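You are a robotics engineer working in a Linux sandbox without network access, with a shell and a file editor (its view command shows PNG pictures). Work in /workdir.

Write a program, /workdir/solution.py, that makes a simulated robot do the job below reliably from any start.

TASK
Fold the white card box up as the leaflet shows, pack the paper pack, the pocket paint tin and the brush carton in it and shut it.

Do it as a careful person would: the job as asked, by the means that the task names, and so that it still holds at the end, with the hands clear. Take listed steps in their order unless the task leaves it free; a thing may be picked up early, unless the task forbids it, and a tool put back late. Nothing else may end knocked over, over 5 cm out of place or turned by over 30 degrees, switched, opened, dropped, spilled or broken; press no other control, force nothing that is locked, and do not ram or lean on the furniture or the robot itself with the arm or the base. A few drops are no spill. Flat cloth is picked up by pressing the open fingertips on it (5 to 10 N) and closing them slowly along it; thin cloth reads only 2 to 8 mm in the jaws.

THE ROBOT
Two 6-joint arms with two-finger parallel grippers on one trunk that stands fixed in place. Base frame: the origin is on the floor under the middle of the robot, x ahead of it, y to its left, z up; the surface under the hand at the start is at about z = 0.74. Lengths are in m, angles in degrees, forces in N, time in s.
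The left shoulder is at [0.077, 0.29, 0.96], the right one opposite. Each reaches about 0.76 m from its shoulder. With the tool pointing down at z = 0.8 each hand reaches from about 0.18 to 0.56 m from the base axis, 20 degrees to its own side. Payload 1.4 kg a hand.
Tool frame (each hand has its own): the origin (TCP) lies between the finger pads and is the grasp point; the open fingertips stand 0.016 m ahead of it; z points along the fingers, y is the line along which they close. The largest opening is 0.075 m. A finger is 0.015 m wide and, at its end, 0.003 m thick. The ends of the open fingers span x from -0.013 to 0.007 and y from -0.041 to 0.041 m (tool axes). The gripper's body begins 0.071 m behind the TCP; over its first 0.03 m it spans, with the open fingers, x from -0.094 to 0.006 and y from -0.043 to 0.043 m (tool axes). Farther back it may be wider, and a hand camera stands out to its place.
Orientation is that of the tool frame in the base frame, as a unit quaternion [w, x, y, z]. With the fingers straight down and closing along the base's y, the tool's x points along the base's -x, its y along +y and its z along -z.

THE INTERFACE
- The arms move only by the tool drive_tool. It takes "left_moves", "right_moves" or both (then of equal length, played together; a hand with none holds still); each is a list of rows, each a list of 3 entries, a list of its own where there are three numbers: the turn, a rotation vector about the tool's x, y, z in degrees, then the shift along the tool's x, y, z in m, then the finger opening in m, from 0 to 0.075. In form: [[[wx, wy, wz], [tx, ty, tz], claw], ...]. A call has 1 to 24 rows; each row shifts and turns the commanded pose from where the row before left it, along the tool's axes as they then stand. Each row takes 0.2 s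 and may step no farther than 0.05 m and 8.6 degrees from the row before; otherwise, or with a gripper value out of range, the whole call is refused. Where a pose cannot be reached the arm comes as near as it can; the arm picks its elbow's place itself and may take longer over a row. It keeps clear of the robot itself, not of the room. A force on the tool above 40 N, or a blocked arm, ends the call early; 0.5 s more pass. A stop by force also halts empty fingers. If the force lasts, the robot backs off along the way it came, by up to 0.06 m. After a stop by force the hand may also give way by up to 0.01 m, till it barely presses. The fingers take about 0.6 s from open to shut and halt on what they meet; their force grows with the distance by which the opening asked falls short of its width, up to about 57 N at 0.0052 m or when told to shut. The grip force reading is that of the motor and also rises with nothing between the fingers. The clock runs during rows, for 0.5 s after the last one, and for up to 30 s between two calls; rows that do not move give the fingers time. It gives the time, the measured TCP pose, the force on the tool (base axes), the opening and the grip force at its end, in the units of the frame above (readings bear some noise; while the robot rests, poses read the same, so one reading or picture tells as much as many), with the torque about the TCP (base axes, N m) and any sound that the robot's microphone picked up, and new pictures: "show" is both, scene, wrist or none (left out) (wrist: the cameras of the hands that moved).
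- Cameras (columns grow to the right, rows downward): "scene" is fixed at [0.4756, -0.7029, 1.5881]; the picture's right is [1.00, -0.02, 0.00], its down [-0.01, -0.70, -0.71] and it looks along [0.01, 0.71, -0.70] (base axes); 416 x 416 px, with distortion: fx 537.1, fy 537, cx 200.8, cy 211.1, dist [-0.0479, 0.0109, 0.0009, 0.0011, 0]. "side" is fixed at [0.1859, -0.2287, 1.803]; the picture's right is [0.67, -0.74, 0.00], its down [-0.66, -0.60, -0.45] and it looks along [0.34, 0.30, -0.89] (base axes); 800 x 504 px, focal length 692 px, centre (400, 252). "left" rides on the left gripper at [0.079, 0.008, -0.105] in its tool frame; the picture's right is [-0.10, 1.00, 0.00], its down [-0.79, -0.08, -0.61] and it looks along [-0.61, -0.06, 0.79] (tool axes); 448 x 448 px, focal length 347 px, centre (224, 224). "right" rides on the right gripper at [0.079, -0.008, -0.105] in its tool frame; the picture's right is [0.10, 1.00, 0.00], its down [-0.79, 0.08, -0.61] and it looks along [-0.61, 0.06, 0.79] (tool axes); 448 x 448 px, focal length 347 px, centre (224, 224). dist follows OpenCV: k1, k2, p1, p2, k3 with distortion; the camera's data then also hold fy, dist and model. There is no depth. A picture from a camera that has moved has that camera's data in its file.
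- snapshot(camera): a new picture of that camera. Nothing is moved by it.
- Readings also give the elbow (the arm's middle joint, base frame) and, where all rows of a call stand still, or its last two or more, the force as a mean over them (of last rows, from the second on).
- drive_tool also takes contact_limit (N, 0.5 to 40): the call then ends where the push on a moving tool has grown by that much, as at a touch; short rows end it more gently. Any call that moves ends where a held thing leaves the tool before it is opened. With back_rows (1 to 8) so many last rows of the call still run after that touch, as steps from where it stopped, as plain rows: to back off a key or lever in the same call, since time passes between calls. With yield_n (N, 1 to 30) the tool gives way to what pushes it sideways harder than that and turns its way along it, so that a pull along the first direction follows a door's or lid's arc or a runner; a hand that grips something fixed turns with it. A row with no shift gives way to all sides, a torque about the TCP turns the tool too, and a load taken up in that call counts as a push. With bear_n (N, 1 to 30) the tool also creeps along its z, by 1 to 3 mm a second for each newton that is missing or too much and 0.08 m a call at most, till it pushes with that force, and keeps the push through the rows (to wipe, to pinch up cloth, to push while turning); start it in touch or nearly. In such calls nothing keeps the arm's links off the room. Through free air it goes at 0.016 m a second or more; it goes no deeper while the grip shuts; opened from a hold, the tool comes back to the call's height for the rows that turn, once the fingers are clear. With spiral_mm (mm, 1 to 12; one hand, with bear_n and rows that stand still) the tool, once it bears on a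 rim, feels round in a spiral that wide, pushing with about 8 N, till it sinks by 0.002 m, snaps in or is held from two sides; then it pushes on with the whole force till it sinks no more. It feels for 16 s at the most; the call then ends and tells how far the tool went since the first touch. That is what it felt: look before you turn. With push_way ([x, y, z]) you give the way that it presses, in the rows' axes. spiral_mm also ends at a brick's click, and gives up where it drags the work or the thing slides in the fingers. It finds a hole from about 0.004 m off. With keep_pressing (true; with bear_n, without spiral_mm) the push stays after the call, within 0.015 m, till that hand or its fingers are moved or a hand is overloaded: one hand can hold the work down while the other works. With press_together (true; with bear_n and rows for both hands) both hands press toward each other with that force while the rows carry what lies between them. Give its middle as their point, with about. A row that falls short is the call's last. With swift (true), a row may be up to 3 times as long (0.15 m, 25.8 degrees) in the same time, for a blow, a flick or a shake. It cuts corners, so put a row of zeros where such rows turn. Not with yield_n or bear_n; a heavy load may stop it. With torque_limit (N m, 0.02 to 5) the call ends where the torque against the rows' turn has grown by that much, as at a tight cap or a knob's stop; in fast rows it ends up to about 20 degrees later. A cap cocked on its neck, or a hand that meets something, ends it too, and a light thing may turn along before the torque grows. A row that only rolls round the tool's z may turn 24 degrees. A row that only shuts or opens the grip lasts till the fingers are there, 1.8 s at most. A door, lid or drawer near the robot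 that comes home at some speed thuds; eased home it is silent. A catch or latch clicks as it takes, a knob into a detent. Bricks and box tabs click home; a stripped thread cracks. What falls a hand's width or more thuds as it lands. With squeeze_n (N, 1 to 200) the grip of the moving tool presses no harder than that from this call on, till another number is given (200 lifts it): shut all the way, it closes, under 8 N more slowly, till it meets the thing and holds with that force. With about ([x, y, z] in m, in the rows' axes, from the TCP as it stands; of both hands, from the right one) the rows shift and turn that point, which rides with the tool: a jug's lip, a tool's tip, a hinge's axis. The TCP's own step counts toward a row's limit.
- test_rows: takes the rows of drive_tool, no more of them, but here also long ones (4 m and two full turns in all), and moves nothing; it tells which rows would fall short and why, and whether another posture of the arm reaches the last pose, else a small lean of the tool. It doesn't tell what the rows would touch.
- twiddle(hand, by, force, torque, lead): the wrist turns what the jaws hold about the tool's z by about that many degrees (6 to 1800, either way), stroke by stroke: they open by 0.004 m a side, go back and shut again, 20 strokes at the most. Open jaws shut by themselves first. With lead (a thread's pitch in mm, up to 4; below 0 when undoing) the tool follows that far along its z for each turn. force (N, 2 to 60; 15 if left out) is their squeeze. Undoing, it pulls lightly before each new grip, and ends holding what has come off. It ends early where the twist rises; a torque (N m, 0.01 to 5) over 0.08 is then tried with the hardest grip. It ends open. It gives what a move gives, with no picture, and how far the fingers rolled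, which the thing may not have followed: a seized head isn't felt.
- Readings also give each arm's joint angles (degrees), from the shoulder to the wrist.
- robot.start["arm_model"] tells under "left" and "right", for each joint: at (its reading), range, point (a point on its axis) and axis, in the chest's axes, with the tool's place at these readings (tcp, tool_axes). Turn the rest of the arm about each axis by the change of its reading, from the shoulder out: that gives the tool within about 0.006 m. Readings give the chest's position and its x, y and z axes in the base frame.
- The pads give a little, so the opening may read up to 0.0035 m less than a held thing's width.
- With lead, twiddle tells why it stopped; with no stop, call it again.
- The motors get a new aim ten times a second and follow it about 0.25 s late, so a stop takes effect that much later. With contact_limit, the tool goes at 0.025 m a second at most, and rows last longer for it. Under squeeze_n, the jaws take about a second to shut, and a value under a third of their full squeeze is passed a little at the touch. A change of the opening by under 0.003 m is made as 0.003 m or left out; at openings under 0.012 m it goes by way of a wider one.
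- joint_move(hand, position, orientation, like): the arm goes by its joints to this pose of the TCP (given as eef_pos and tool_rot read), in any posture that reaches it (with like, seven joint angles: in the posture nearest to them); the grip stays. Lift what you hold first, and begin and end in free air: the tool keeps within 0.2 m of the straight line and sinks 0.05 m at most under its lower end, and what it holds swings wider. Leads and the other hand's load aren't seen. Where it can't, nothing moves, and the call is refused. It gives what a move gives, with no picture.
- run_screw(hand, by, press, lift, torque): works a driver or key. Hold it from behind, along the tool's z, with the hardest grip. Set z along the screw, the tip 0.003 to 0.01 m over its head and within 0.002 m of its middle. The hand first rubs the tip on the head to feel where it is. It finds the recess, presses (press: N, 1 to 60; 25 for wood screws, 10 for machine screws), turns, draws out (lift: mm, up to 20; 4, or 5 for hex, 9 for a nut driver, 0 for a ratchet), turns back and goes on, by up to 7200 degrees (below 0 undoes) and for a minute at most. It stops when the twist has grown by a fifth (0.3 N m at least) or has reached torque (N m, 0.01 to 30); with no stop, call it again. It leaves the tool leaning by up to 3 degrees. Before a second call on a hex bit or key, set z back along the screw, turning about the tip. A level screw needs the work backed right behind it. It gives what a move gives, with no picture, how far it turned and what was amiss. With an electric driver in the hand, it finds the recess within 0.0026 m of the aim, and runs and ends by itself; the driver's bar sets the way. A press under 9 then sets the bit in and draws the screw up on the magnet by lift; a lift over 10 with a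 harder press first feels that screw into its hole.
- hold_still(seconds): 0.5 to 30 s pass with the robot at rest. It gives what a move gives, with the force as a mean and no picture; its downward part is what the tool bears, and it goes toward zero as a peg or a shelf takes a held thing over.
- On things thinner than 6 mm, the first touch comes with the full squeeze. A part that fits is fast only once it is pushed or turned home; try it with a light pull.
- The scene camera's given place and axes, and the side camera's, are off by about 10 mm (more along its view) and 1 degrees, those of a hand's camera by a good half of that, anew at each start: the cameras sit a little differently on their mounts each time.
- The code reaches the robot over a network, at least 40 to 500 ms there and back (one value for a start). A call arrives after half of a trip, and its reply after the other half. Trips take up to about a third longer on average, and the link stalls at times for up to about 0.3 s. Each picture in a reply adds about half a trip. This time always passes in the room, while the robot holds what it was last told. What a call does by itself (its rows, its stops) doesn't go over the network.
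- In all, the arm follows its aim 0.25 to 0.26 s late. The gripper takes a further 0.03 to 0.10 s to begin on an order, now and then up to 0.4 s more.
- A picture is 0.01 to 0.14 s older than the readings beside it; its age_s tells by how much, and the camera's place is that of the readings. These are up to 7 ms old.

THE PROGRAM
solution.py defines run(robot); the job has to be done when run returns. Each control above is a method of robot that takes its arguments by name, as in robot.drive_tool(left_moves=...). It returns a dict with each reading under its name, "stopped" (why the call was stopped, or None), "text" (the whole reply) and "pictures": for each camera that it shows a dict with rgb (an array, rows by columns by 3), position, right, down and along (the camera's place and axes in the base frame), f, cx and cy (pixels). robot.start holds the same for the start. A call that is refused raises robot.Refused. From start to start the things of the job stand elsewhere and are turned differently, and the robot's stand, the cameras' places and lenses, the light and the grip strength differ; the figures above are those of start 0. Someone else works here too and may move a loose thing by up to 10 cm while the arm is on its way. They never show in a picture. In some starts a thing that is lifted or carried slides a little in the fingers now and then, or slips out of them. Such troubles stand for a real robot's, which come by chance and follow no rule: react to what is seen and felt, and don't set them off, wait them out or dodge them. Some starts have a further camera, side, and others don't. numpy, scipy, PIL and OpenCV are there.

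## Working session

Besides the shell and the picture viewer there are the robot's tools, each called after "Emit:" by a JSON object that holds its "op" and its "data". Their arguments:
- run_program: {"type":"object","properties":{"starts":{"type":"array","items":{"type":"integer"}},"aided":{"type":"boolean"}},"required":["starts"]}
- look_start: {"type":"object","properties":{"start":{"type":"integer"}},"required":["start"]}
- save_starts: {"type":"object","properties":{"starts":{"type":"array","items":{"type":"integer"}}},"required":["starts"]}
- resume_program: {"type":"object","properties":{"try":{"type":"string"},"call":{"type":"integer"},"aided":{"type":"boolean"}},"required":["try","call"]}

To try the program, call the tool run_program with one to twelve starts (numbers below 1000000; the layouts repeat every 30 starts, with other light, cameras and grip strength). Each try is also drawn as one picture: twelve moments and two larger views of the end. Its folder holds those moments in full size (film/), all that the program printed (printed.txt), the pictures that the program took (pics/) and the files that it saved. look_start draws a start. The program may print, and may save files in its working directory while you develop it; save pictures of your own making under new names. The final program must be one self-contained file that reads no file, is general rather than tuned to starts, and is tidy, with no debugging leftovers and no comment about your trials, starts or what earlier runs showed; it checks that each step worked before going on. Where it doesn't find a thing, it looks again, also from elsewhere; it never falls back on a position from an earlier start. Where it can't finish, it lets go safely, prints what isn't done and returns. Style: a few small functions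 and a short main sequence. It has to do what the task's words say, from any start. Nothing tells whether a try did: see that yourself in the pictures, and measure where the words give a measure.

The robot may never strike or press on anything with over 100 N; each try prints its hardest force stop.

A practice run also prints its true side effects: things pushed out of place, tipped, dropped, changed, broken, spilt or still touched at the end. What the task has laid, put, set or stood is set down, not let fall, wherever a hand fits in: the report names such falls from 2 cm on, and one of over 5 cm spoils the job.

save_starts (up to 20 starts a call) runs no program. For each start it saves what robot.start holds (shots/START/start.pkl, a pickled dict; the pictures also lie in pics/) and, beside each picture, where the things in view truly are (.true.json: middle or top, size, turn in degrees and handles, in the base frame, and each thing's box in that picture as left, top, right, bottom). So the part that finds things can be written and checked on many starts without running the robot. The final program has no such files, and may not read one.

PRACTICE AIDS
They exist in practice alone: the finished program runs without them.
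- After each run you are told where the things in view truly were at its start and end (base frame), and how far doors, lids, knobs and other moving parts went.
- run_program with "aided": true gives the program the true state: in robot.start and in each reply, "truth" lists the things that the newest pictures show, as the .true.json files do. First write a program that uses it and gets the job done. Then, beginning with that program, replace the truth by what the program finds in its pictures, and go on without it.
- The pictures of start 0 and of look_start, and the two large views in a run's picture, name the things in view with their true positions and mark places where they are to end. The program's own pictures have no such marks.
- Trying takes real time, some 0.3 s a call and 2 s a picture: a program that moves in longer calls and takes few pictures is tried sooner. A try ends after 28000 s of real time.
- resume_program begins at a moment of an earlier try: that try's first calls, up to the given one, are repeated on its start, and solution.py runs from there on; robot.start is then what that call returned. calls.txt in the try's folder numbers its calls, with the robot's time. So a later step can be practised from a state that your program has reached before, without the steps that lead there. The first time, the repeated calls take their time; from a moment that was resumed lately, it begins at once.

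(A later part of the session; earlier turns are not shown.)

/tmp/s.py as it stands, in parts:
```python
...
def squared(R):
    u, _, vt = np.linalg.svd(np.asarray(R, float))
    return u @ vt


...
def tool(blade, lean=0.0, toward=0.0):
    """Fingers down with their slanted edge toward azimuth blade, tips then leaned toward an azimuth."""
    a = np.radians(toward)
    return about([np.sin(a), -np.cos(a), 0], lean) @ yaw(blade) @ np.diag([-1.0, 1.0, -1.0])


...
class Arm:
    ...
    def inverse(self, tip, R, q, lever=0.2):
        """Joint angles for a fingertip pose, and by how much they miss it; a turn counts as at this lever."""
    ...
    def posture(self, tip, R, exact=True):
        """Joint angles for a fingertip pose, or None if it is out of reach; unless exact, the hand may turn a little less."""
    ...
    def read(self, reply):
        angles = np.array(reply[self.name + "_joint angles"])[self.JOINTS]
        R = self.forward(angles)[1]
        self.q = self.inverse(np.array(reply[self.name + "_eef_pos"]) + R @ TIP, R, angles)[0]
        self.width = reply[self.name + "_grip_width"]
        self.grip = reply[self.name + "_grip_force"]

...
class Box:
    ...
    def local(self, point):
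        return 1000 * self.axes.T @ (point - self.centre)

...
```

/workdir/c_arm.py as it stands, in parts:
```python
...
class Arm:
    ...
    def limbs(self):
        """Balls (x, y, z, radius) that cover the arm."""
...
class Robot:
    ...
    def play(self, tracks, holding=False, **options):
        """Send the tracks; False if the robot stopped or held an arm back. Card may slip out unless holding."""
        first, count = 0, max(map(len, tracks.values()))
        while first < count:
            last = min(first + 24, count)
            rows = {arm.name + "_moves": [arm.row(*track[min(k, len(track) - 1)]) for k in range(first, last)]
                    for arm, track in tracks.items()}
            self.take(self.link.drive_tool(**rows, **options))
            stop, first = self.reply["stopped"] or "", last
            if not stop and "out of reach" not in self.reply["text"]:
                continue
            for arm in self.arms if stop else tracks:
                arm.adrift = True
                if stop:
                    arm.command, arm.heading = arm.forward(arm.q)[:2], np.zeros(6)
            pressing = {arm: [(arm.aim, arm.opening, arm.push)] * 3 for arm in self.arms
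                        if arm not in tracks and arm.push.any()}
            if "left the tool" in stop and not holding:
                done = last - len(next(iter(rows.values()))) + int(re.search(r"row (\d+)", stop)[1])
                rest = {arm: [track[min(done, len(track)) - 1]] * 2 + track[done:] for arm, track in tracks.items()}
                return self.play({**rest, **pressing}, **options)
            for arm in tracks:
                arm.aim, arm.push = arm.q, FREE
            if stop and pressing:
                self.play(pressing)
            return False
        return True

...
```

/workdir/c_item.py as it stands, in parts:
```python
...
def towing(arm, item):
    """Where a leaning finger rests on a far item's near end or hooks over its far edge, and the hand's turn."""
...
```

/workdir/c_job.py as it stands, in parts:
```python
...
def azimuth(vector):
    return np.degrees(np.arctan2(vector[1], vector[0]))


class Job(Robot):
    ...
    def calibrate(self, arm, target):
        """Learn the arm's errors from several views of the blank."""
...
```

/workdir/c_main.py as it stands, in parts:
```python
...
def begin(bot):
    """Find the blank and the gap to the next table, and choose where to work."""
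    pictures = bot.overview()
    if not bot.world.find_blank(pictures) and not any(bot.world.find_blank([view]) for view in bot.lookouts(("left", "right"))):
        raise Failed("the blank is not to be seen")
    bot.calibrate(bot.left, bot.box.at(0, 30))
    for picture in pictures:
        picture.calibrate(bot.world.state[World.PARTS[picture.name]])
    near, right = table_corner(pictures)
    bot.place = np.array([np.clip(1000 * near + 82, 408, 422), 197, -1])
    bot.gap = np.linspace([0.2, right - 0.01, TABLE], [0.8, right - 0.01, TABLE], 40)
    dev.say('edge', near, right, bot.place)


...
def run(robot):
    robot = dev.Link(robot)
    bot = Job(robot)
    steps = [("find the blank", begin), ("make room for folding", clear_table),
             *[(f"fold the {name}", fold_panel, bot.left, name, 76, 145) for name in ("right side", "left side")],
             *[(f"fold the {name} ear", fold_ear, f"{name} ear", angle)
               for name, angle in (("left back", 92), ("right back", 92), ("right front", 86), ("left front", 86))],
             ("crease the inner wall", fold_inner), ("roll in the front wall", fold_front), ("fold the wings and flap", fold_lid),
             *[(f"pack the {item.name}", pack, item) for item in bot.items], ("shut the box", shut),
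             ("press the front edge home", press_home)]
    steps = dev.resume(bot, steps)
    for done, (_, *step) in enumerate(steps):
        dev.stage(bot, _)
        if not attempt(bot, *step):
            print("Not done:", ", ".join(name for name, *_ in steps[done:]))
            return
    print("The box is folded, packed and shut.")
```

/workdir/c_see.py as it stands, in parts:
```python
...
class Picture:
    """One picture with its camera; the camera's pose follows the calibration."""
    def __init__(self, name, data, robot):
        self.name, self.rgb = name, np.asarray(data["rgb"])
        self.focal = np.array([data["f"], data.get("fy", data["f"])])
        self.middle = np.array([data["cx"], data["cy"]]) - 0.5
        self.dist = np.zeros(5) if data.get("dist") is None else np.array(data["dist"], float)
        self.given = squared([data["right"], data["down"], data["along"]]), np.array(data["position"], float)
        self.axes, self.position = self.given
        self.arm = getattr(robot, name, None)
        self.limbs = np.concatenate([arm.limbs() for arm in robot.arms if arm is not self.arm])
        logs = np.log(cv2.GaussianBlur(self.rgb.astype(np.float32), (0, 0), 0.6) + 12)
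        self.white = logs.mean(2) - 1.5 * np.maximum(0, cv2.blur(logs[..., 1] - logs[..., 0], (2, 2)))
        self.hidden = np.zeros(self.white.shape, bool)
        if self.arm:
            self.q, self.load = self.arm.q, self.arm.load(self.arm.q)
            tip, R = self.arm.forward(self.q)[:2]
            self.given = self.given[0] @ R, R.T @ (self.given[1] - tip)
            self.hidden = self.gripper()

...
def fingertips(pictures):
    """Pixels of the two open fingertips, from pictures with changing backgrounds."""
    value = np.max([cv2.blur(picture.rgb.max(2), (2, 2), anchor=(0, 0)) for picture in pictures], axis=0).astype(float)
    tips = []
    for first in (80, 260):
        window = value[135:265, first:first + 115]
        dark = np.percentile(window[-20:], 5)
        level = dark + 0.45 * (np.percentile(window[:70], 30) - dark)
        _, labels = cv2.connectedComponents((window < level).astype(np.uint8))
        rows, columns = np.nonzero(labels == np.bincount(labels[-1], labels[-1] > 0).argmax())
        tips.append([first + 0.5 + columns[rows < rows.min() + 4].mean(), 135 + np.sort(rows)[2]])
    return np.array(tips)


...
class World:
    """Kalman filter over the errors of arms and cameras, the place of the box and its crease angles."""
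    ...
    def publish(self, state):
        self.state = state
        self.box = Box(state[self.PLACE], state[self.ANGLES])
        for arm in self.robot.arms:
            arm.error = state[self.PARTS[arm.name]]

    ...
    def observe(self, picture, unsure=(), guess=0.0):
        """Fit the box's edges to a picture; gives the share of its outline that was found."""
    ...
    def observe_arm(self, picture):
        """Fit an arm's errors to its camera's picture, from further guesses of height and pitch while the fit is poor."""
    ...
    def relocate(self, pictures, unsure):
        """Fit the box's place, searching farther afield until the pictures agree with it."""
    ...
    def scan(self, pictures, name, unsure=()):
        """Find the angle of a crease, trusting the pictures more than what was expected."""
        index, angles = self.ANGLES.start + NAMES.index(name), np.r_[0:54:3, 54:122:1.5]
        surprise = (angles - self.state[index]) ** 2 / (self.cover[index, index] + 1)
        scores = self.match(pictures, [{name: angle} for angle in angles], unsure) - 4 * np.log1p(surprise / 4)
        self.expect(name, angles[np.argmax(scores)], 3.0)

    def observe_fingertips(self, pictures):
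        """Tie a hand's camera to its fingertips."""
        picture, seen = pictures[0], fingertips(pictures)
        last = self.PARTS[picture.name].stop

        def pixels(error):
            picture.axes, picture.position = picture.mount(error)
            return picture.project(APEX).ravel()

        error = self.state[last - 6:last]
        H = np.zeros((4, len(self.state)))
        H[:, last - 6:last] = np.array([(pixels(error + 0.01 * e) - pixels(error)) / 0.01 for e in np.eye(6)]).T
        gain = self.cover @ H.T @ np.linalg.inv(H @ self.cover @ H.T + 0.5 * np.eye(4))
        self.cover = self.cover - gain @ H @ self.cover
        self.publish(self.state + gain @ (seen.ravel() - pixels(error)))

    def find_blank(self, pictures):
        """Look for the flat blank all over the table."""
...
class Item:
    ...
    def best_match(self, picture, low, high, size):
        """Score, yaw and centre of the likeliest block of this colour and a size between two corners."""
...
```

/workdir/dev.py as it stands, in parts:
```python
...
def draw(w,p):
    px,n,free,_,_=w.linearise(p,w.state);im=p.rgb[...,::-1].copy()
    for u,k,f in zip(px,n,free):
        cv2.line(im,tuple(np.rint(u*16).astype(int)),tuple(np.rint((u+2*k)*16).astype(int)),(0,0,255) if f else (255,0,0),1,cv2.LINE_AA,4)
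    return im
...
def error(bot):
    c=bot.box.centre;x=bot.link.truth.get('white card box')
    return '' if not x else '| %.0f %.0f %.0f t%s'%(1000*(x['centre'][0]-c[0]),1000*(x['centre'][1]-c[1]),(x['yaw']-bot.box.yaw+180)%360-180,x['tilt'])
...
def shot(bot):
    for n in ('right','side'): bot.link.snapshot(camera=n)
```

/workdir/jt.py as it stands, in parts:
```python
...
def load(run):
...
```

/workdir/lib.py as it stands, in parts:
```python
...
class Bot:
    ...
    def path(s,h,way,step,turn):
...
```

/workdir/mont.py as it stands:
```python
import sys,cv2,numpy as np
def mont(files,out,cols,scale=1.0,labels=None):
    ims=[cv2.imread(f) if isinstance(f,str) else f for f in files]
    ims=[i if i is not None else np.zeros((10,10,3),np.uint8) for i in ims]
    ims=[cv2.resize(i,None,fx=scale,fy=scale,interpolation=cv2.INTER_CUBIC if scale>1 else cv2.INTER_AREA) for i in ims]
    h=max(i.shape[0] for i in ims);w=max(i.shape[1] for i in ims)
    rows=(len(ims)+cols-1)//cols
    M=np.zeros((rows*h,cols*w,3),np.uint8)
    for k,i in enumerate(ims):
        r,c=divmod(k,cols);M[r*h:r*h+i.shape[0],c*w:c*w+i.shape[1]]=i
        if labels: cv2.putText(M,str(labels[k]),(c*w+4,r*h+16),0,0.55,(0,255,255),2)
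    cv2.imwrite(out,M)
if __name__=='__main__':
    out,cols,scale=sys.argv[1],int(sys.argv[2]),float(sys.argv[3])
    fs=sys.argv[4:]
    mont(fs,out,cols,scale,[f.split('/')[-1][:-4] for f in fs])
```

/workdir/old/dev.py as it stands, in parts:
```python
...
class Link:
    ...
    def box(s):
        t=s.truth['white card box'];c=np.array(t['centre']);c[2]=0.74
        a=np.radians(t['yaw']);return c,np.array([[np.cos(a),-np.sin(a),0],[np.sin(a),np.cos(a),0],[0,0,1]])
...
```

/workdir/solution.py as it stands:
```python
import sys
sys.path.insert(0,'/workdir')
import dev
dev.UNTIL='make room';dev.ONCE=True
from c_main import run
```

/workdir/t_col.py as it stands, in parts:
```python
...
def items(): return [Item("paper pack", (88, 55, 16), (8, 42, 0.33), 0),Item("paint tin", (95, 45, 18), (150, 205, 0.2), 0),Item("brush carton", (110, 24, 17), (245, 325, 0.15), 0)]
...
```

```bash
cd /workdir && cat > replay377.py <<'E'
import sys,pickle,json,cv2,numpy as np
import dev
from c_main import *
from mont import mont
np.set_printoptions(linewidth=200,suppress=True)
start=pickle.load(open('shots/377/start.pkl','rb'))
class L:
    Refused=KeyError
L.start=start
K=[0,1,2,3,4,5,12,13,14,15,16,17,18,19,20]
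def replay(run,extra):
    bot=Job(L);w=bot.world;out=[]
    mounts={n:Picture(n,start['pictures'][n],bot).given for n in('left','right')}
    def pic(name,seed=None):
        d=json.load(open(f'runs/{run}_start377/pics/{name}.json'));d['rgb']=cv2.imread(f'runs/{run}_start377/pics/{name}.png')[...,::-1];n=name[4:]
        if n in mounts:
            a=getattr(bot,n);R=squared([d['right'],d['down'],d['along']]).T@mounts[n][0]
            q0=pickle.load(open(f'runs/163_start377/see_{seed:03d}.pkl','rb'))[0][0].q
            a.q,m=a.inverse(np.array(d['position'])-R@mounts[n][1],R,q0)
        p=Picture(n,d,bot);p.calibrate(w.state[World.PARTS[n]]);return p
    for a in bot.arms:
        t=np.array(PARK[a.name]);a.q=a.posture(t,tool(azimuth(t-a.points[0])),False)
    bot.left.q[0]=100*bot.left.axes[0,2]
    w.find_blank([pic('008_side'),pic('009_scene')]);print(run,w.state[w.PLACE].round())
    ps=[]
    for name,seed in(('013_left',10),('015_left',12),('018_left',14),('020_left',16)):
        ps.append(pic(name,seed));s=w.observe_arm(ps[-1]);print(name,round(s,2),w.state[w.PLACE].round(),bot.left.error[K].round(1));out.append(dev.draw(w,ps[-1]))
    print(fingertips(ps).ravel());w.observe_fingertips(ps);print(bot.left.error[K].round(1))
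    for a,b in extra:
        ps=[pic(a,19),pic(b)];s=w.relocate(ps,('left side',));w.scan(ps,'left side');s=[w.observe(p) for p in ps]
        tip,R=bot.left.pose
        print(a,np.round(s,2),w.state[w.PLACE].round(),bot.left.error[K].round(1),'q',bot.left.q.round(1),'tip',bot.box.local(tip).round(1),'roll %.1f'%np.degrees(R[2,1]))
    return out
if __name__=='__main__':
    replay(162,[('023_left','024_side'),('034_left','035_side'),('044_left','045_side'),('054_left','055_side')]);replay(163,[('023_left','024_side')])
E
python3 replay377.py; python3 -c "
import json
for r in (162,163): print(json.load(open(f'/workdir/runs/{r}_start377/pics/023_left.json')))"
```

```text
162 [521. 148.  15.]
013_left 1.0 [514. 152.  15.] [ 0.5  1.  -0.1  0.2  1.7 -0.3  0.1 -0.   0.   0.2  0.1  0.1 -0.3  2.6  1.7]
015_left 1.0 [513. 152.  15.] [ 0.5  1.  -0.1  0.3  1.8 -0.5  0.1 -0.   0.  -0.  -0.   0.1 -0.6  2.8  2. ]
018_left 1.0 [515. 152.  15.] [ 0.7  0.8 -0.   0.4  2.  -0.4  0.  -0.   0.   0.3 -0.1 -0.   0.6  3.7  5.1]
020_left 0.99 [515. 153.  15.] [ 0.5  1.2 -0.4  1.1  1.8 -0.7 -0.  -0.   0.1  0.4 -0.1  0.1  0.3  2.2  7.7]
[121.562 187.    302.    244.   ]
[  3.7   3.7  -3.    2.2   5.5 -12.3   0.1  -0.2   0.6  -1.8   6.2 -14.   -6.1 -14.   -9.8]
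023_left [0. 1.] [508. 154.  15.] [  3.9   3.8  -3.1   2.2   5.5 -12.3   0.1  -0.2   0.6  -1.8   6.2 -14.   -6.1 -14.   -9.7] q [ 14.3  17.8 116.7  29.3  64.9 -41.6] tip [-99.7  32.2  78.2] roll -0.2
034_left [0. 1.] [510. 153.  15.] [  3.9   3.9  -3.2   2.2   5.5 -12.3   0.1  -0.2   0.6  -1.8   6.2 -14.   -6.1 -14.   -9.7] q [ 14.4  18.2 116.5  29.4  64.6 -42.1] tip [-101.2   32.5   77. ] roll -0.4
044_left [0. 1.] [509. 152.  15.] [  4.    3.9  -3.2   2.3   5.5 -12.3   0.1  -0.2   0.6  -1.7   6.2 -14.   -6.1 -14.   -9.7] q [ 14.7  18.5 116.2  29.3  64.8 -41.9] tip [-99.7  30.4  76.8] roll -0.2
054_left [0. 1.] [508. 152.  15.] [  4.    3.9  -3.2   2.3   5.5 -12.3   0.1  -0.2   0.6  -1.7   6.2 -14.   -6.1 -14.   -9.7] q [ 14.8  18.4 116.1  29.4  64.8 -41.9] tip [-99.6  29.7  77.2] roll -0.2
163 [521. 148.  15.]
013_left 1.0 [514. 152.  15.] [ 0.5  1.  -0.1  0.2  1.7 -0.3  0.1 -0.   0.   0.2  0.1  0.1 -0.3  2.6  1.7]
015_left 1.0 [513. 152.  15.] [ 0.5  1.  -0.1  0.3  1.7 -0.5  0.1 -0.   0.  -0.  -0.   0.1 -0.4  2.8  2. ]
018_left 1.0 [515. 152.  15.] [ 0.7  0.9 -0.   0.4  2.  -0.4  0.  -0.   0.   0.3 -0.1 -0.   0.8  3.8  5. ]
020_left 0.99 [515. 153.  15.] [ 0.5  1.2 -0.4  1.1  1.8 -0.7 -0.  -0.   0.1  0.4 -0.1  0.   0.4  2.2  7.6]
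[121.562 187.    334.    170.   ]
[ 0.4  0.1 -0.   1.1  1.7 -1.2 -0.   0.   0.2  0.6  0.1 -0.2 -0.8  2.  12.6]
023_left [0.99 0.98] [516. 150.  15.] [ 0.7  0.1 -0.3  1.2  1.6 -1.   0.   0.   0.2  0.7  0.2 -0.1 -1.   2.1 12.6] q [  7.4  21.3 117.5  35.3  77.4 114.1] tip [-99.1  50.1  78.7] roll -0.1
{'position': [0.344, 0.2817, 0.8978], 'right': [0.9117, 0.4042, -0.0732], 'down': [0.2198, -0.3296, 0.9182], 'along': [0.3471, -0.8532, -0.3893], 'f': 346.7, 'cx': 224.0, 'cy': 224.0, 'age_s': 0.101}
{'position': [0.4184, 0.1268, 0.9574], 'right': [-0.9821, -0.1867, -0.0273], 'down': [-0.1816, 0.8959, 0.4055], 'along': [-0.0512, 0.4032, -0.9137], 'f': 346.7, 'cx': 224.0, 'cy': 224.0, 'age_s': 0.104}
```

```bash
cd /workdir && cat > reg_tips.py <<'E'
import glob,cv2,numpy as np,os,pickle
np.set_printoptions(linewidth=200,suppress=True)
sets=[]
for d in sorted(glob.glob('runs/1[2-6]?_start*')):
    for n in('left','right'):
        fs=[f for f in sorted(glob.glob(f'{d}/pics/???_{n}.png')) if '000_' not in f][:4]
        if len(fs)==4 and int(os.path.basename(fs[3])[:3])-int(os.path.basename(fs[0])[:3])<11 and (n=='right' or int(os.path.basename(fs[0])[:3])<20):
            sets.append((d[5:],n,np.max([cv2.blur(cv2.imread(f).max(2),(2,2),anchor=(0,0)) for f in fs],axis=0)))
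pickle.dump(sets,open('/tmp/tips.pkl','wb'));print(len(sets))
def tips(value,share):
    value=value.astype(float);tips=[]
    for first in (80, 260):
        window = value[135:265, first:first + 115]
        dark = np.percentile(window[-20:], 5)
        level = dark + share * (np.percentile(window[:70], 30) - dark)
        _, labels = cv2.connectedComponents((window < level).astype(np.uint8))
        rows, columns = np.nonzero(labels == np.bincount(labels[-1], labels[-1] > 0).argmax())
        tips.append([first + 0.5 + columns[rows < rows.min() + 4].mean(), 135 + np.sort(rows)[2]])
    return np.array(tips).ravel()
T=np.array([[tips(v,s) for s in(0.45,0.3,0.18)] for *_,v in sets])
print(np.percentile(T[:,0],[0,1,5,50,95,99,100],axis=0).round())
for k in(1,2): print(np.percentile(T[:,k]-T[:,0],[1,5,50,95,99],axis=0).round(1))
bad=[i for i in range(len(T)) if np.abs(T[i,1]-T[i,0]).max()>2.6 or np.abs(T[i,2]-T[i,0]).max()>7]
for i in bad: print(sets[i][:2],T[i].round().tolist())
ims=[cv2.putText(sets[i][2][120:280,60:400].copy(),sets[i][0]+sets[i][1][0],(100,150),0,0.5,255) for i in bad[:20]]
while len(ims)%5: ims.append(ims[0]*0)
cv2.imwrite('/tmp/a.png',np.vstack([np.hstack(ims[i:i+5]) for i in range(0,len(ims),5)]))
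E
python3 reg_tips.py
```

```text
319
[[102. 153. 295. 156.]
 [106. 160. 300. 159.]
 [111. 165. 305. 166.]
 [127. 187. 320. 186.]
 [143. 203. 336. 207.]
 [146. 210. 340. 214.]
 [148. 216. 352. 244.]]
[[-0.5  0.  -0.4  0. ]
 [-0.3  0.  -0.3  0. ]
 [-0.   0.   0.   0. ]
 [ 0.3  1.   0.4  1. ]
 [ 0.4  1.   0.5  1. ]]
[[-0.5  0.  -0.3  0. ]
 [-0.4  0.  -0.2  0. ]
 [-0.1  1.   0.1  1. ]
 [ 0.2  1.   0.4  1. ]
 [ 0.3  1.   0.6  1. ]]
('162_start377', 'left') [[122.0, 187.0, 302.0, 244.0], [121.0, 188.0, 334.0, 170.0], [122.0, 188.0, 334.0, 171.0]]
```

View /tmp/a.png

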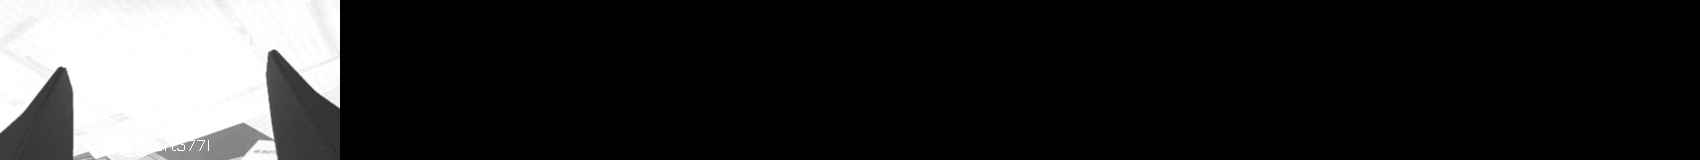

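```bash
cd /workdir && python3 - <<'E'
s=open('c_see.py').read()
s=s.replace('''        level = dark + 0.45 * (np.percentile(window[:70], 30) - dark)
        _, labels = cv2.connectedComponents((window < level).astype(np.uint8))
        rows, columns = np.nonzero(labels == np.bincount(labels[-1], labels[-1] > 0).argmax())
''','''        darker = dark + 0.33 * (np.percentile(window[:70], 30) - dark) - window
        _, labels = cv2.connectedComponents((darker > 0).astype(np.uint8))
        rows, columns = np.nonzero(labels == np.bincount(labels.ravel(), darker.ravel()).argmax())
''')
s=s.replace('''        gain = self.cover @ H.T @ np.linalg.inv(H @ self.cover @ H.T + 0.5 * np.eye(4))
        self.cover = self.cover - gain @ H @ self.cover
        self.publish(self.state + gain @ (seen.ravel() - pixels(error)))
''','''        miss, weight = seen.ravel() - pixels(error), np.linalg.inv(H @ self.cover @ H.T + 0.5 * np.eye(4))
        dev.say('tips', round(miss @ weight @ miss, 1))
        if miss @ weight @ miss < 150:
            gain = self.cover @ H.T @ weight
            self.cover = self.cover - gain @ H @ self.cover
            self.publish(self.state + gain @ miss)
''').replace('''"""Tie a hand's camera to its fingertips."""''','''"""Tie a hand's camera to its fingertips, unless they are seen where they cannot be."""''')
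open('c_see.py','w').write(s)
E
python3 replay377.py | grep -v "^01\|^020" | cut -c1-150
python3 - <<'E'
import sys;sys.path.insert(0,'/workdir')
import pickle,numpy as np,cv2
sets=pickle.load(open('/tmp/tips.pkl','rb'))
def tips(value,new):
    value=value.astype(float);tips=[]
    for first in (80, 260):
        window = value[135:265, first:first + 115]
        dark = np.percentile(window[-20:], 5)
        darker = dark + (0.33 if new else 0.45) * (np.percentile(window[:70], 30) - dark)-window
        _, labels = cv2.connectedComponents((darker>0).astype(np.uint8))
        rows, columns = np.nonzero(labels == (np.bincount(labels.ravel(), darker.ravel()) if new else np.bincount(labels[-1], labels[-1] > 0)).argmax())
        tips.append([first + 0.5 + columns[rows < rows.min() + 4].mean(), 135 + np.sort(rows)[2]])
    return np.array(tips).ravel()
D=np.array([tips(v,1)-tips(v,0) for *_,v in sets]);ok=np.abs(D).max(1)<2;print(ok.sum(),len(D),D[ok].mean(0),D[~ok])
E
P=runs/162_start382/pics; ls $P/*right.png | xargs -n1 basename | tr '\n' ' '; ls $P/*side.png | wc -l
```

```text
162 [521. 148.  15.]
[121.367 187.    333.845 170.   ]
   tips 8.2
[ 0.4  0.1 -0.   1.1  1.7 -1.2  0.   0.   0.1  0.6  0.1 -0.2 -0.7  2.  12.6]
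023_left [1. 1.] [516. 152.  14.] [ 0.5  0.1 -0.1  1.1  1.8 -1.1 -0.   0.   0.2  0.7  0.1 -0.2 -0.8  2.3 12.7] q [ 14.3  17.8 116.7  29.3  64.9 -41.6]
034_left [1. 1.] [518. 150.  15.] [ 0.6  0.3 -0.2  1.1  1.9 -0.9 -0.   0.   0.1  0.7  0.2 -0.2 -0.8  2.4 12.5] q [ 14.4  18.2 116.5  29.4  64.6 -42.1]
044_left [1. 1.] [517. 150.  15.] [ 0.7  0.4 -0.2  1.   1.9 -0.9 -0.  -0.   0.1  0.8  0.1 -0.2 -0.7  2.4 12.5] q [ 14.7  18.5 116.2  29.3  64.8 -41.9]
054_left [1. 1.] [517. 149.  14.] [ 0.7  0.4 -0.1  1.   1.9 -0.9 -0.  -0.   0.1  0.8  0.1 -0.2 -0.7  2.5 12.6] q [ 14.8  18.4 116.1  29.4  64.8 -41.9]
163 [521. 148.  15.]
[121.367 187.    333.845 170.   ]
   tips 8.3
[ 0.4  0.1 -0.   1.1  1.7 -1.2 -0.   0.   0.2  0.6  0.1 -0.2 -0.7  2.  12.6]
023_left [0.99 0.98] [516. 150.  15.] [ 0.7  0.1 -0.3  1.2  1.6 -1.   0.   0.   0.2  0.7  0.2 -0.1 -0.9  2.1 12.7] q [  7.4  21.3 117.5  35.3  77.4 11
318 319 [-0.02135693  0.24842767  0.02173148  0.22641509] [[ -0.19583333   0.          31.84482759 -74.        ]]
000_right.png 071_right.png 074_right.png 077_right.png 079_right.png 1002_right.png 1012_right.png 1014_right.png 1020_right.png 1030_right.png 1032_right.png 1038_right.png 1048_right.png 1050_right.png 1056_right.png 1066_right.png 1068_right.png 1074_right.png 1084_right.png 1086_right.png 1092_right.png 1102_right.png 1104_right.png 1110_right.png 1120_right.png 1122_right.png 1128_right.png 1138_right.png 1140_right.png 346_right.png 409_right.png 540_right.png 567_right.png 594_right.png 596_right.png 602_right.png 612_right.png 614_right.png 620_right.png 630_right.png 632_right.png 638_right.png 648_right.png 650_right.png 656_right.png 666_right.png 668_right.png 674_right.png 684_right.png 686_right.png 692_right.png 702_right.png 704_right.png 710_right.png 720_right.png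 722_right.png 728_right.png 738_right.png 740_right.png 746_right.png 756_right.png 758_right.png 774_right.png 784_right.png 786_right.png 792_right.png 802_right.png 804_right.png 810_right.png 820_right.png 822_right.png 829_right.png 840_right.png 842_right.png 848_right.png 858_right.png 860_right.png 866_right.png 876_right.png 878_right.png 884_right.png 894_right.png 896_right.png 902_right.png 912_right.png 914_right.png 920_right.png 930_right.png 932_right.png 938_right.png 948_right.png 950_right.png 966_right.png 976_right.png 978_right.png 984_right.png 994_right.png 996_right.png 86
```

```bash
cd /workdir && P=runs/162_start382/pics; ls $P/*side.png | xargs -n1 basename | sort -n | tr '\n' ' ' | sed 's/_side.png//g'; python3 mont.py /tmp/a.png 5 0.8 $P/000_right.png $P/540_right.png $P/567_right.png $P/594_right.png $P/596_right.png $P/602_right.png $P/612_right.png $P/614_right.png $P/620_right.png $P/1140_right.png
```

```text
000 008 024 035 046 058 067 086 093 100 106 116 126 138 149 154 165 177 184 198 206 223 227 235 242 259 263 271 280 293 297 306 316 325 337 347 410 415 424 434 444 454 459 468 477 488 498 501 504 514 523 533 536 556 584 608 626 644 662 680 698 716 734 752 770 780 798 816 836 854 872 890 908 926 944 962 972 990 1008 1026 1044 1062 1080 1098 1116 1134 
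```

View /tmp/a.png

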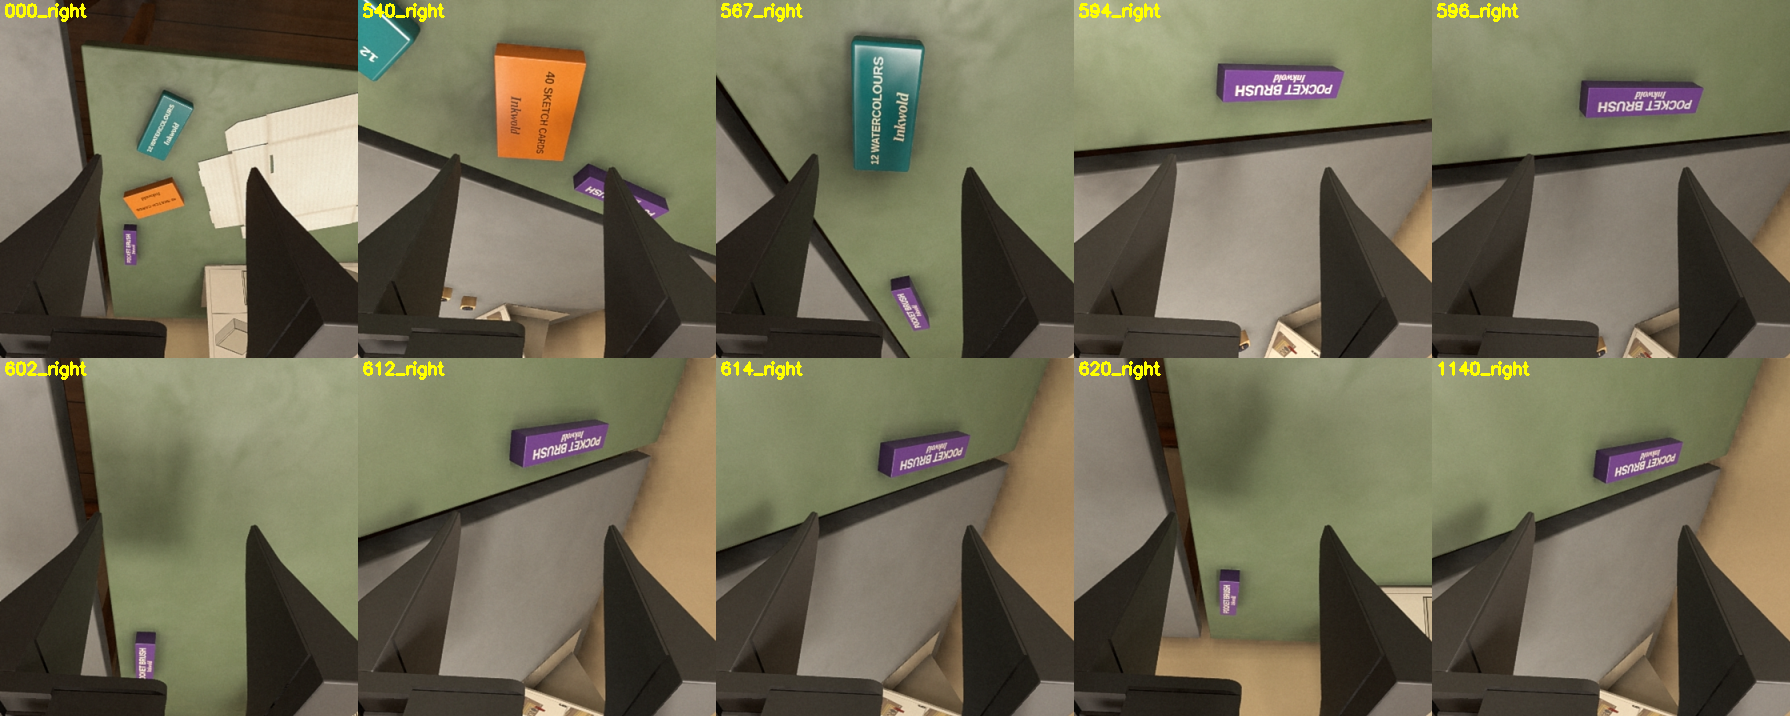

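View /workdir/runs/162_start382/film.png

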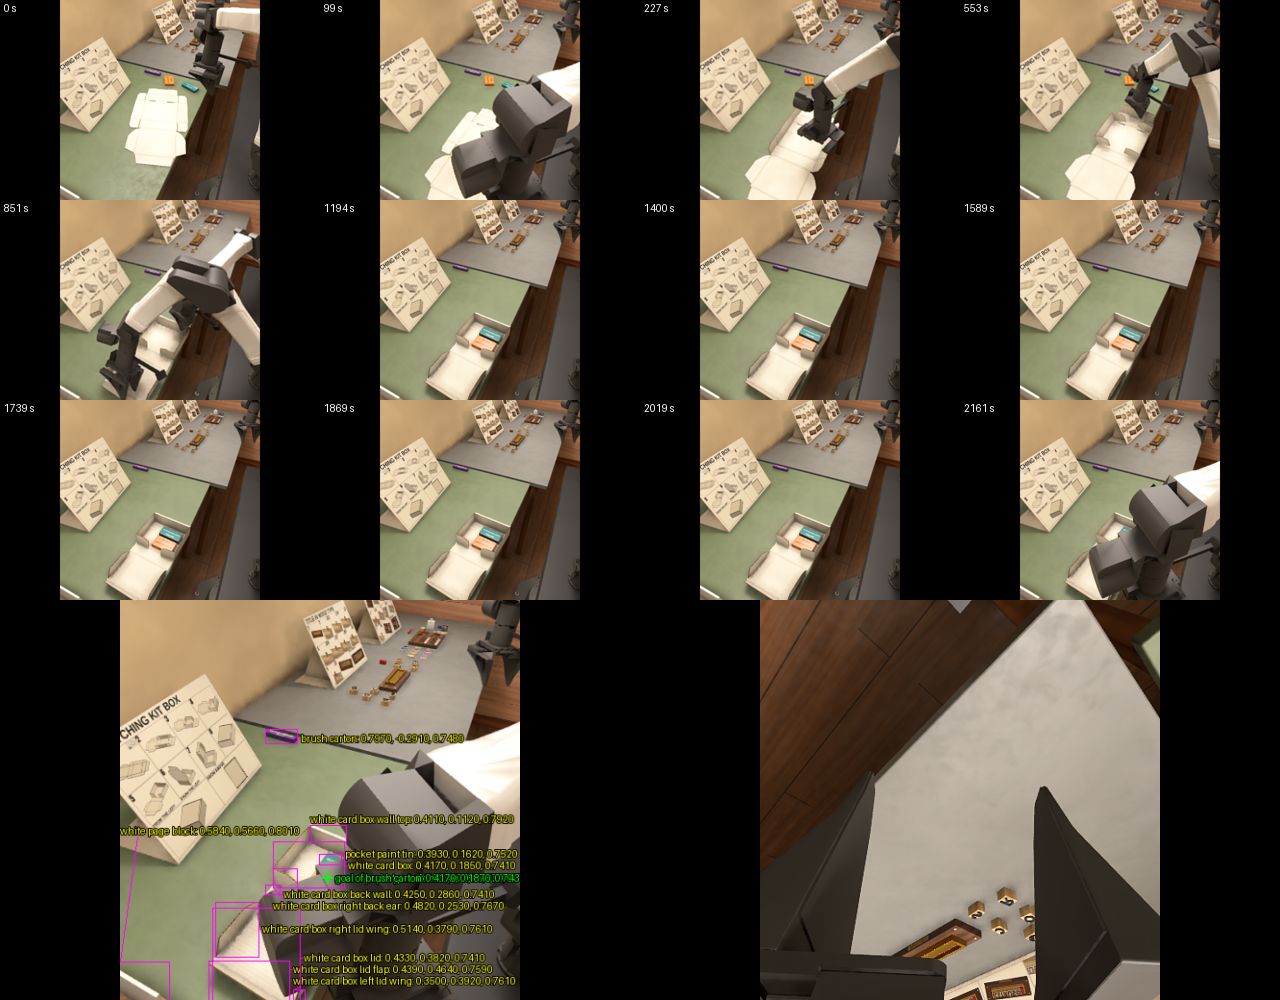

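```bash
cd /workdir && cat > t382.py <<'E'
import sys,pickle,json,cv2,numpy as np
import dev
from c_main import *
np.set_printoptions(linewidth=200,suppress=True)
start=pickle.load(open('shots/382/start.pkl','rb'))
class L:
    Refused=KeyError
L.start=start
bot=Job(L);it=bot.items[2];arm=bot.right
if __name__=='__main__':
  for n in('008','584','608','626','644','662','780','1134'):
    d=json.load(open(f'runs/162_start382/pics/{n}_side.json'));d['rgb']=cv2.imread(f'runs/162_start382/pics/{n}_side.png')[...,::-1]
    p=Picture('side',d,bot);p.limbs=p.limbs[:1]*0;print(n,np.round(it.best_match(p,(0.5,-0.45),(0.95,0),it.size),3))
  print(arm.points[0],arm.low,arm.high)
  for x in(0.698,0.72,0.74,0.76,0.78,0.797,0.81):
    it.centre=np.array([x,-0.285,0.748]);it.yaw=0
    point,R=towing(arm,it);q=arm.posture(point,R);q2=arm.posture(point,R,False)
    print(x,point.round(3),'lean %.0f'%np.degrees(np.arccos(-R[2,2])),None if q is None else q.round(),None if q2 is None else q2.round())
E
python3 t382.py; grep -n "" runs/162_start382/calls.txt | sed -n 1,3p; awk '$2>1130 && $2<1215' runs/162_start382/calls.txt | tr '\n' ';' | sed 's/drive_tool/d/g;s/snapshot/SNAP/g'; sed -n 190,328p c_arm.py
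```

```text
008 [ 1.769  0.     0.694 -0.274  0.748]
584 [ 1.756  0.     0.694 -0.274  0.748]
608 [ 1.745  0.     0.792 -0.288  0.748]
626 [ 1.736  0.     0.792 -0.288  0.748]
644 [ 1.741  0.     0.792 -0.288  0.748]
662 [ 1.739  0.     0.792 -0.288  0.748]
780 [ 1.743  0.     0.792 -0.288  0.748]
1134 [ 1.741  0.     0.792 -0.288  0.748]
[ 0.06  -0.3    0.919] [-148.  -88.   22.  -88.    2. -118.] [173. 118. 175.  88. 178. 118.]
0.698 [ 0.673 -0.285  0.757] lean 24 [-3. 69. 49. 38. 88. 86.] [-3. 69. 49. 38. 88. 86.]
0.72 [ 0.695 -0.285  0.757] lean 31 [-3. 69. 54. 27. 88. 86.] [-3. 69. 54. 27. 88. 86.]
0.74 [ 0.715 -0.285  0.757] lean 38 [-3. 69. 57. 16. 87. 86.] [-3. 69. 57. 16. 87. 86.]
0.76 [ 0.735 -0.285  0.757] lean 45 [-3. 70. 59.  6. 87. 87.] [-3. 70. 59.  6. 87. 87.]
0.78 [ 0.743 -0.285  0.757] lean 45 [-3. 73. 54.  8. 87. 87.] [-3. 73. 54.  8. 87. 87.]
0.797 [ 0.76  -0.285  0.757] lean 45 [-3. 79. 41. 15. 87. 87.] [-3. 79. 41. 15. 87. 87.]
0.81 [ 0.773 -0.285  0.757] lean 48 [-3. 82. 37. 13. 87. 87.] [-3. 82. 37. 13. 87. 87.]
1:1 1.4 s drive_tool
2:2 5.3 s drive_tool
3:3 6.8 s drive_tool
596 1132.6 s d;597 1134.3 s d;598 1139.0 s d;599 1141.0 s d;600 1144.9 s d;601 1145.0 s SNAP;602 1147.2 s d;603 1148.7 s d;604 1150.0 s d;605 1153.9 s d;606 1156.3 s d;607 1156.5 s SNAP;608 1156.8 s SNAP;609 1159.4 s d;610 1165.0 s d;611 1165.2 s SNAP;612 1167.0 s d;613 1167.2 s SNAP;614 1170.0 s d;615 1171.7 s d;616 1176.4 s d;617 1178.3 s d;618 1182.2 s d;619 1182.4 s SNAP;620 1184.6 s d;621 1186.0 s d;622 1187.3 s d;623 1191.2 s d;624 1193.7 s d;625 1193.9 s SNAP;626 1194.2 s SNAP;627 1196.8 s d;628 1202.5 s d;629 1202.7 s SNAP;630 1204.3 s d;631 1204.5 s SNAP;632 1207.4 s d;633 1209.1 s d;634 1213.8 s d;        """Joint angles, openings and pushes along straight lines through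 (tip, orientation, opening, push)."""
        (p, R), opening, push, q, out = self.goal, self.opening, self.push, self.aim, []
        for waypoint in waypoints:
            p1, R1, opening, push1 = (old if new is None else new for old, new in
                                      zip((p, R, opening, push), (*waypoint, None, None, None, None)))
            twist = rotvec(R.T @ R1)
            degrees = np.degrees(np.linalg.norm(twist)) + np.linalg.norm(self.give(q) @ (push1 - push))
            count = max(1, int(np.ceil(max(np.linalg.norm(p1 - p) / step, degrees / swing) - 1e-3)))
            for share in np.arange(1, count + 1) / count:
                pose = p + (p1 - p) * share, R @ turn(twist * share)
                q, miss = self.solve(*pose, q)
                if miss > 0.001:
                    q, miss = self.solve(*pose, q, 0.02)
                    dev.say('at limit', self.name, np.round(q), round(miss, 4))
                    if miss > 0.008:
                        raise Failed(f"the {self.name} hand does not reach there")
                out.append((q, opening, push + (push1 - push) * share))
            p, R, push = p1, R1, np.array(push1, float)
        return out

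    def give(self, q):
        """Degrees that each joint gives per unit of force and torque that the fingertips exert."""
        tip, _, points, axes = self.forward(q)
        return np.degrees(np.c_[cross(axes, tip - points), axes] / self.STIFFNESS[:, None])

    def compliance(self):
        """Metres that the fingertips give per newton."""
        tip, _, points, axes = self.forward(self.q)
        levers = cross(axes, tip - points)
        return levers.T @ (levers / self.STIFFNESS[:, None])

    def row(self, q, opening, push):
        """The next row toward joint angles q; each joint is led by its friction lag and by what it gives."""
        self.heading = np.where(np.abs(q - self.aim) > 0.04, np.sign(q - self.aim), self.heading)
        lag = self.LAG + [0, self.DRAG * abs(self.load(q)[0]), 0, 0, 0, 0]
        self.sent = np.clip(q + lag * self.heading + self.give(q) @ push, self.low + 0.3, self.high - 0.3)
        p1, R1 = self.forward(self.sent)[:2]
        p, R = self.command
        twist, shift = np.degrees(rotvec(R.T @ R1)), R.T @ (p1 - R1 @ TIP - p + R @ TIP)
        twist *= min(1.0, 8.5 / (np.linalg.norm(twist) + 1e-9))
        shift *= min(1.0, 0.049 / (np.linalg.norm(shift) + 1e-9))
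        R1 = R @ turn(np.radians(twist))
        self.command = (p - R @ TIP + R @ shift + R1 @ TIP, R1)
        self.aim, self.opening, self.push = q, float(np.clip(opening, 0.0, OPEN)), push
        return [twist.tolist(), shift.tolist(), self.opening]


def eased(q0, track):
    """The track with its last rows slowed down, so that the arm does not overshoot."""
    q1 = track[-1][0]
    q0 = track[-2][0] if len(track) > 1 else q0
    size = np.abs(q1 - q0).max()
    shares = [0.6, 0.9] if size > 2.0 else [0.75] if size > 0.8 else []
    return track[:-1] + [(q0 + share * (q1 - q0), *track[-1][1:]) for share in shares] + track[-1:]


class Robot:
    """Both arms, moved by the true poses of their fingertips."""

    def __init__(self, link):
        self.link = link
        self.left, self.right = Arm(link.start, "left"), Arm(link.start, "right")
        self.arms = (self.left, self.right)
        self.reply, self.clicks = link.start, 0

    def take(self, reply):
        self.reply = reply
        self.clicks += "".join(re.findall(r"heard:.*", reply["text"])).count("click")
        for arm in self.arms:
            arm.read(reply)
        dev.joints(self)

    def play(self, tracks, holding=False, **options):
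        """Send the tracks; False if the robot stopped or held an arm back. Card may slip out unless holding."""
        first, count = 0, max(map(len, tracks.values()))
        while first < count:
            last = min(first + 24, count)
            rows = {arm.name + "_moves": [arm.row(*track[min(k, len(track) - 1)]) for k in range(first, last)]
                    for arm, track in tracks.items()}
            self.take(self.link.drive_tool(**rows, **options))
            stop, first = self.reply["stopped"] or "", last
            if not stop and "out of reach" not in self.reply["text"]:
                continue
            for arm in self.arms if stop else tracks:
                arm.adrift = True
                if stop:
                    arm.command, arm.heading = arm.forward(arm.q)[:2], np.zeros(6)
            pressing = {arm: [(arm.aim, arm.opening, arm.push)] * 3 for arm in self.arms
                        if arm not in tracks and arm.push.any()}
            if "left the tool" in stop and not holding:
                done = last - len(next(iter(rows.values()))) + int(re.search(r"row (\d+)", stop)[1])
                rest = {arm: [track[min(done, len(track)) - 1]] * 2 + track[done:] for arm, track in tracks.items()}
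                return self.play({**rest, **pressing}, **options)
            for arm in tracks:
                arm.aim, arm.push = arm.q, FREE
            if stop and pressing:
                self.play(pressing)
            return False
        return True

    def follow(self, paths, step=0.03, swing=6.0, **options):
        return self.play({arm: eased(arm.aim, arm.track(path, step, swing)) for arm, path in paths.items()}, **options)

    def move(self, arm, tip=None, R=None, opening=None, push=None, **options):
        return self.follow({arm: [(tip, R, opening, push)]}, **options)

    def guide(self, arm, path, spare=(3, 8), near=0.003, tries=3):
        """Follow a path, adding some force (across, upright) while the fingertips lag; gives their last miss."""
        extra, limit = np.zeros(3), np.array(spare)[[0, 0, 1]]
        for tip, R, opening, push in path:
            for _ in range(tries):
                if not self.move(arm, tip, R, opening, push + wrench(extra), step=0.008, swing=4):
                    return np.inf
                miss = tip - arm.pose[0]
                extra = np.clip(extra + 0.6 * np.linalg.solve(arm.compliance(), miss), -limit, limit)
                if np.linalg.norm(miss) < near:
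                    break
            dev.status(self, 'miss %.0f %.0f' % (1000 * miss[1], 1000 * miss[2]), [arm])
        return np.linalg.norm(miss)

    def retreat(self, arm, path):
        """Follow a path out of contact, going on with its last pose if the robot stops."""
        for _ in range(4):
            if self.follow({arm: path}, squeeze_n=200):
                return
            path = [(arm.goal[0] + 0.015 * UP, None, path[0][2]), path[-1]]
        raise Failed(f"the {arm.name} hand does not come free")

    def anchor(self, arm):
        """Give the arm an absolute aim again if a stop has left its command uncertain."""
        if not arm.adrift:
            return
        tip, R = arm.forward(arm.aim)[:2]
        with contextlib.suppress(self.link.Refused):
            self.take(self.link.joint_move(hand=arm.name, position=(tip - R @ TIP).tolist(),
                                           orientation=np.roll(Rotation.from_matrix(R).as_quat(), 1).tolist(),
                                           like=np.insert(arm.aim, 2, 0).tolist()))
            arm.command, arm.adrift = (tip, R), bool(self.reply["stopped"])
```

```bash
cd /workdir && sed -n 1,63p dev.py; cat mk.sh; ./mk.sh "dev.UNTIL='make room';dev.ONCE=True"
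```

```text
"""Development hooks; every line that mentions dev is stripped from the final program."""
import pickle, os, sys, time, numpy as np, cv2
np.set_printoptions(precision=3,suppress=True,linewidth=200)
SHORT={'left side':'L','right side':'R','left back ear':'LB','right back ear':'RB','left front ear':'LF','right front ear':'RF','back wall':'back','front wall':'front','wall top':'top','inner wall':'inner','lid':'lid','lid flap':'flap','left lid wing':'LW','right lid wing':'RW','pocket paint tin':'paint tin'}
KEY={'left side':'L','right side':'R','left back ear':'LB','right back ear':'RB','left front ear':'LF','right front ear':'RF','left wing':'LW','right wing':'RW'}
RESUME=None;ONCE=False;UNTIL=None;NOSIDE=False;note='';T0=time.time()
START=int(os.getcwd().split('start')[-1]) if 'start' in os.getcwd() else -1
class Link:
    def __init__(s,robot,n=0):
        s.r=robot;s.start=robot.start;s.Refused=robot.Refused;s.n=n;s.truth={};s.seen={};s.note(robot.start)
        if NOSIDE: s.start['pictures'].pop('side',None)
        if START>=0: sys.stdout=open('log.txt','w',buffering=1)
    def note(s,r):
        for t in r.get('truth') or []:
            k=t['name'].replace('white card box ','');k=SHORT.get(k,k);s.truth[k]=t;s.seen[k]=s.n
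    def __getattr__(s,name):
        def call(**kw):
            s.n+=1;r=getattr(s.r,name)(**kw);s.note(r)
            if r['stopped']: print('  STOP',s.n,r['stopped'][:110])
            for l in r['text'].split('\n'):
                if any(w in l for w in('short','sound','heard','click','thud','out of reach')): print('  !',s.n,l[:200])
            return r
        return call
    def angles(s):
        old=s.__dict__.setdefault('old',{});new={k:t['now'] for k,t in s.truth.items() if 'now' in t and abs(t['now']-old.get(k,0))>2.5};old.update(new)
        return ' '.join('%s=%.0f'%x for x in new.items())
def say(*a): print('  ',*a)
def draw(w,p):
    px,n,free,_,_=w.linearise(p,w.state);im=p.rgb[...,::-1].copy()
    for u,k,f in zip(px,n,free):
        cv2.line(im,tuple(np.rint(u*16).astype(int)),tuple(np.rint((u+2*k)*16).astype(int)),(0,0,255) if f else (255,0,0),1,cv2.LINE_AA,4)
    return im
def save(bot):
    w=bot.world
    pickle.dump(([a.__dict__ for a in bot.arms],{k:v for k,v in bot.__dict__.items() if k not in('link','left','right','arms','reply','world','items')},[i.__dict__ for i in bot.items],bot.link.truth,w.state,w.cover),open(f'state_{bot.link.n}.pkl','wb'));print('saved at',bot.link.n)
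def restore(bot,run,n):
    A,extra,I,truth,x,P=pickle.load(open(f'/workdir/runs/{run}/state_{n}.pkl','rb'))
    for a,d in zip(bot.arms,A): a.__dict__.update({'adrift':True,**d})
    for a,d in zip(bot.items,I): a.centre,a.yaw=d['centre'],d['yaw']
    NOSIDE and extra.pop('fixed');bot.__dict__.update(extra);bot.world.cover=P;bot.world.publish(x)
    bot.link.n=n;bot.link.seen={**{k:0 for k in truth},**{k:n for k in bot.link.truth}};bot.link.truth={**truth,**bot.link.truth};bot.link.angles()
def resume(bot,steps):
    names=[s[0] for s in steps]
    if UNTIL: steps=steps[:[UNTIL in n for n in names].index(True)+1]+[('stop',lambda bot:None)]
    if RESUME:
        restore(bot,*RESUME);steps=steps[names.index(bot.stage):]
    return steps
def stage(bot,name):
    bot.stage=name;print('==',name,'t=%.0f real=%.0f'%(bot.reply.get('time',0),time.time()-T0),end=' ');save(bot)
def felt(a):
    G=a.give(a.q)[:,:3];e=getattr(a,'sent',a.q)-a.q;W=1/np.array([0.35,1.25,0.8,0.55,0.7,0.6])
    return np.linalg.lstsq(G*W[:,None],e*W,rcond=None)[0]
def error(bot):
    c=bot.box.centre;x=bot.link.truth.get('white card box')
    return '' if not x else '| %.0f %.0f %.0f t%s'%(1000*(x['centre'][0]-c[0]),1000*(x['centre'][1]-c[1]),(x['yaw']-bot.box.yaw+180)%360-180,x['tilt'])
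def status(bot,t='',arms=None):
    L=bot.link;c,B=bot.box.centre,bot.box.axes
    i=lambda v:','.join('%.0f'%k for k in v)
    f=lambda a:'%s(%s)F(%s)g%.0f'%(a.name[0],i(1000*B.T@(a.pose[0]-c)),i(B.T@felt(a)),1000*a.width)
    print(L.n,t,*[f(a) for a in arms or []],L.angles(),error(bot))
def true_angle(bot,n): return bot.link.truth.get(KEY.get(n,n),{}).get('now',np.nan)
def leaned(bot,a,c):
    z=a.pose[1][:,2];return np.degrees(np.arctan2(z@c.out,-z[2]))
#!/bin/bash
# usage: mk.sh "dev statements"
cat > /workdir/solution.py <<F
import sys
sys.path.insert(0,'/workdir')
import dev
$1
from c_main import run
F
```

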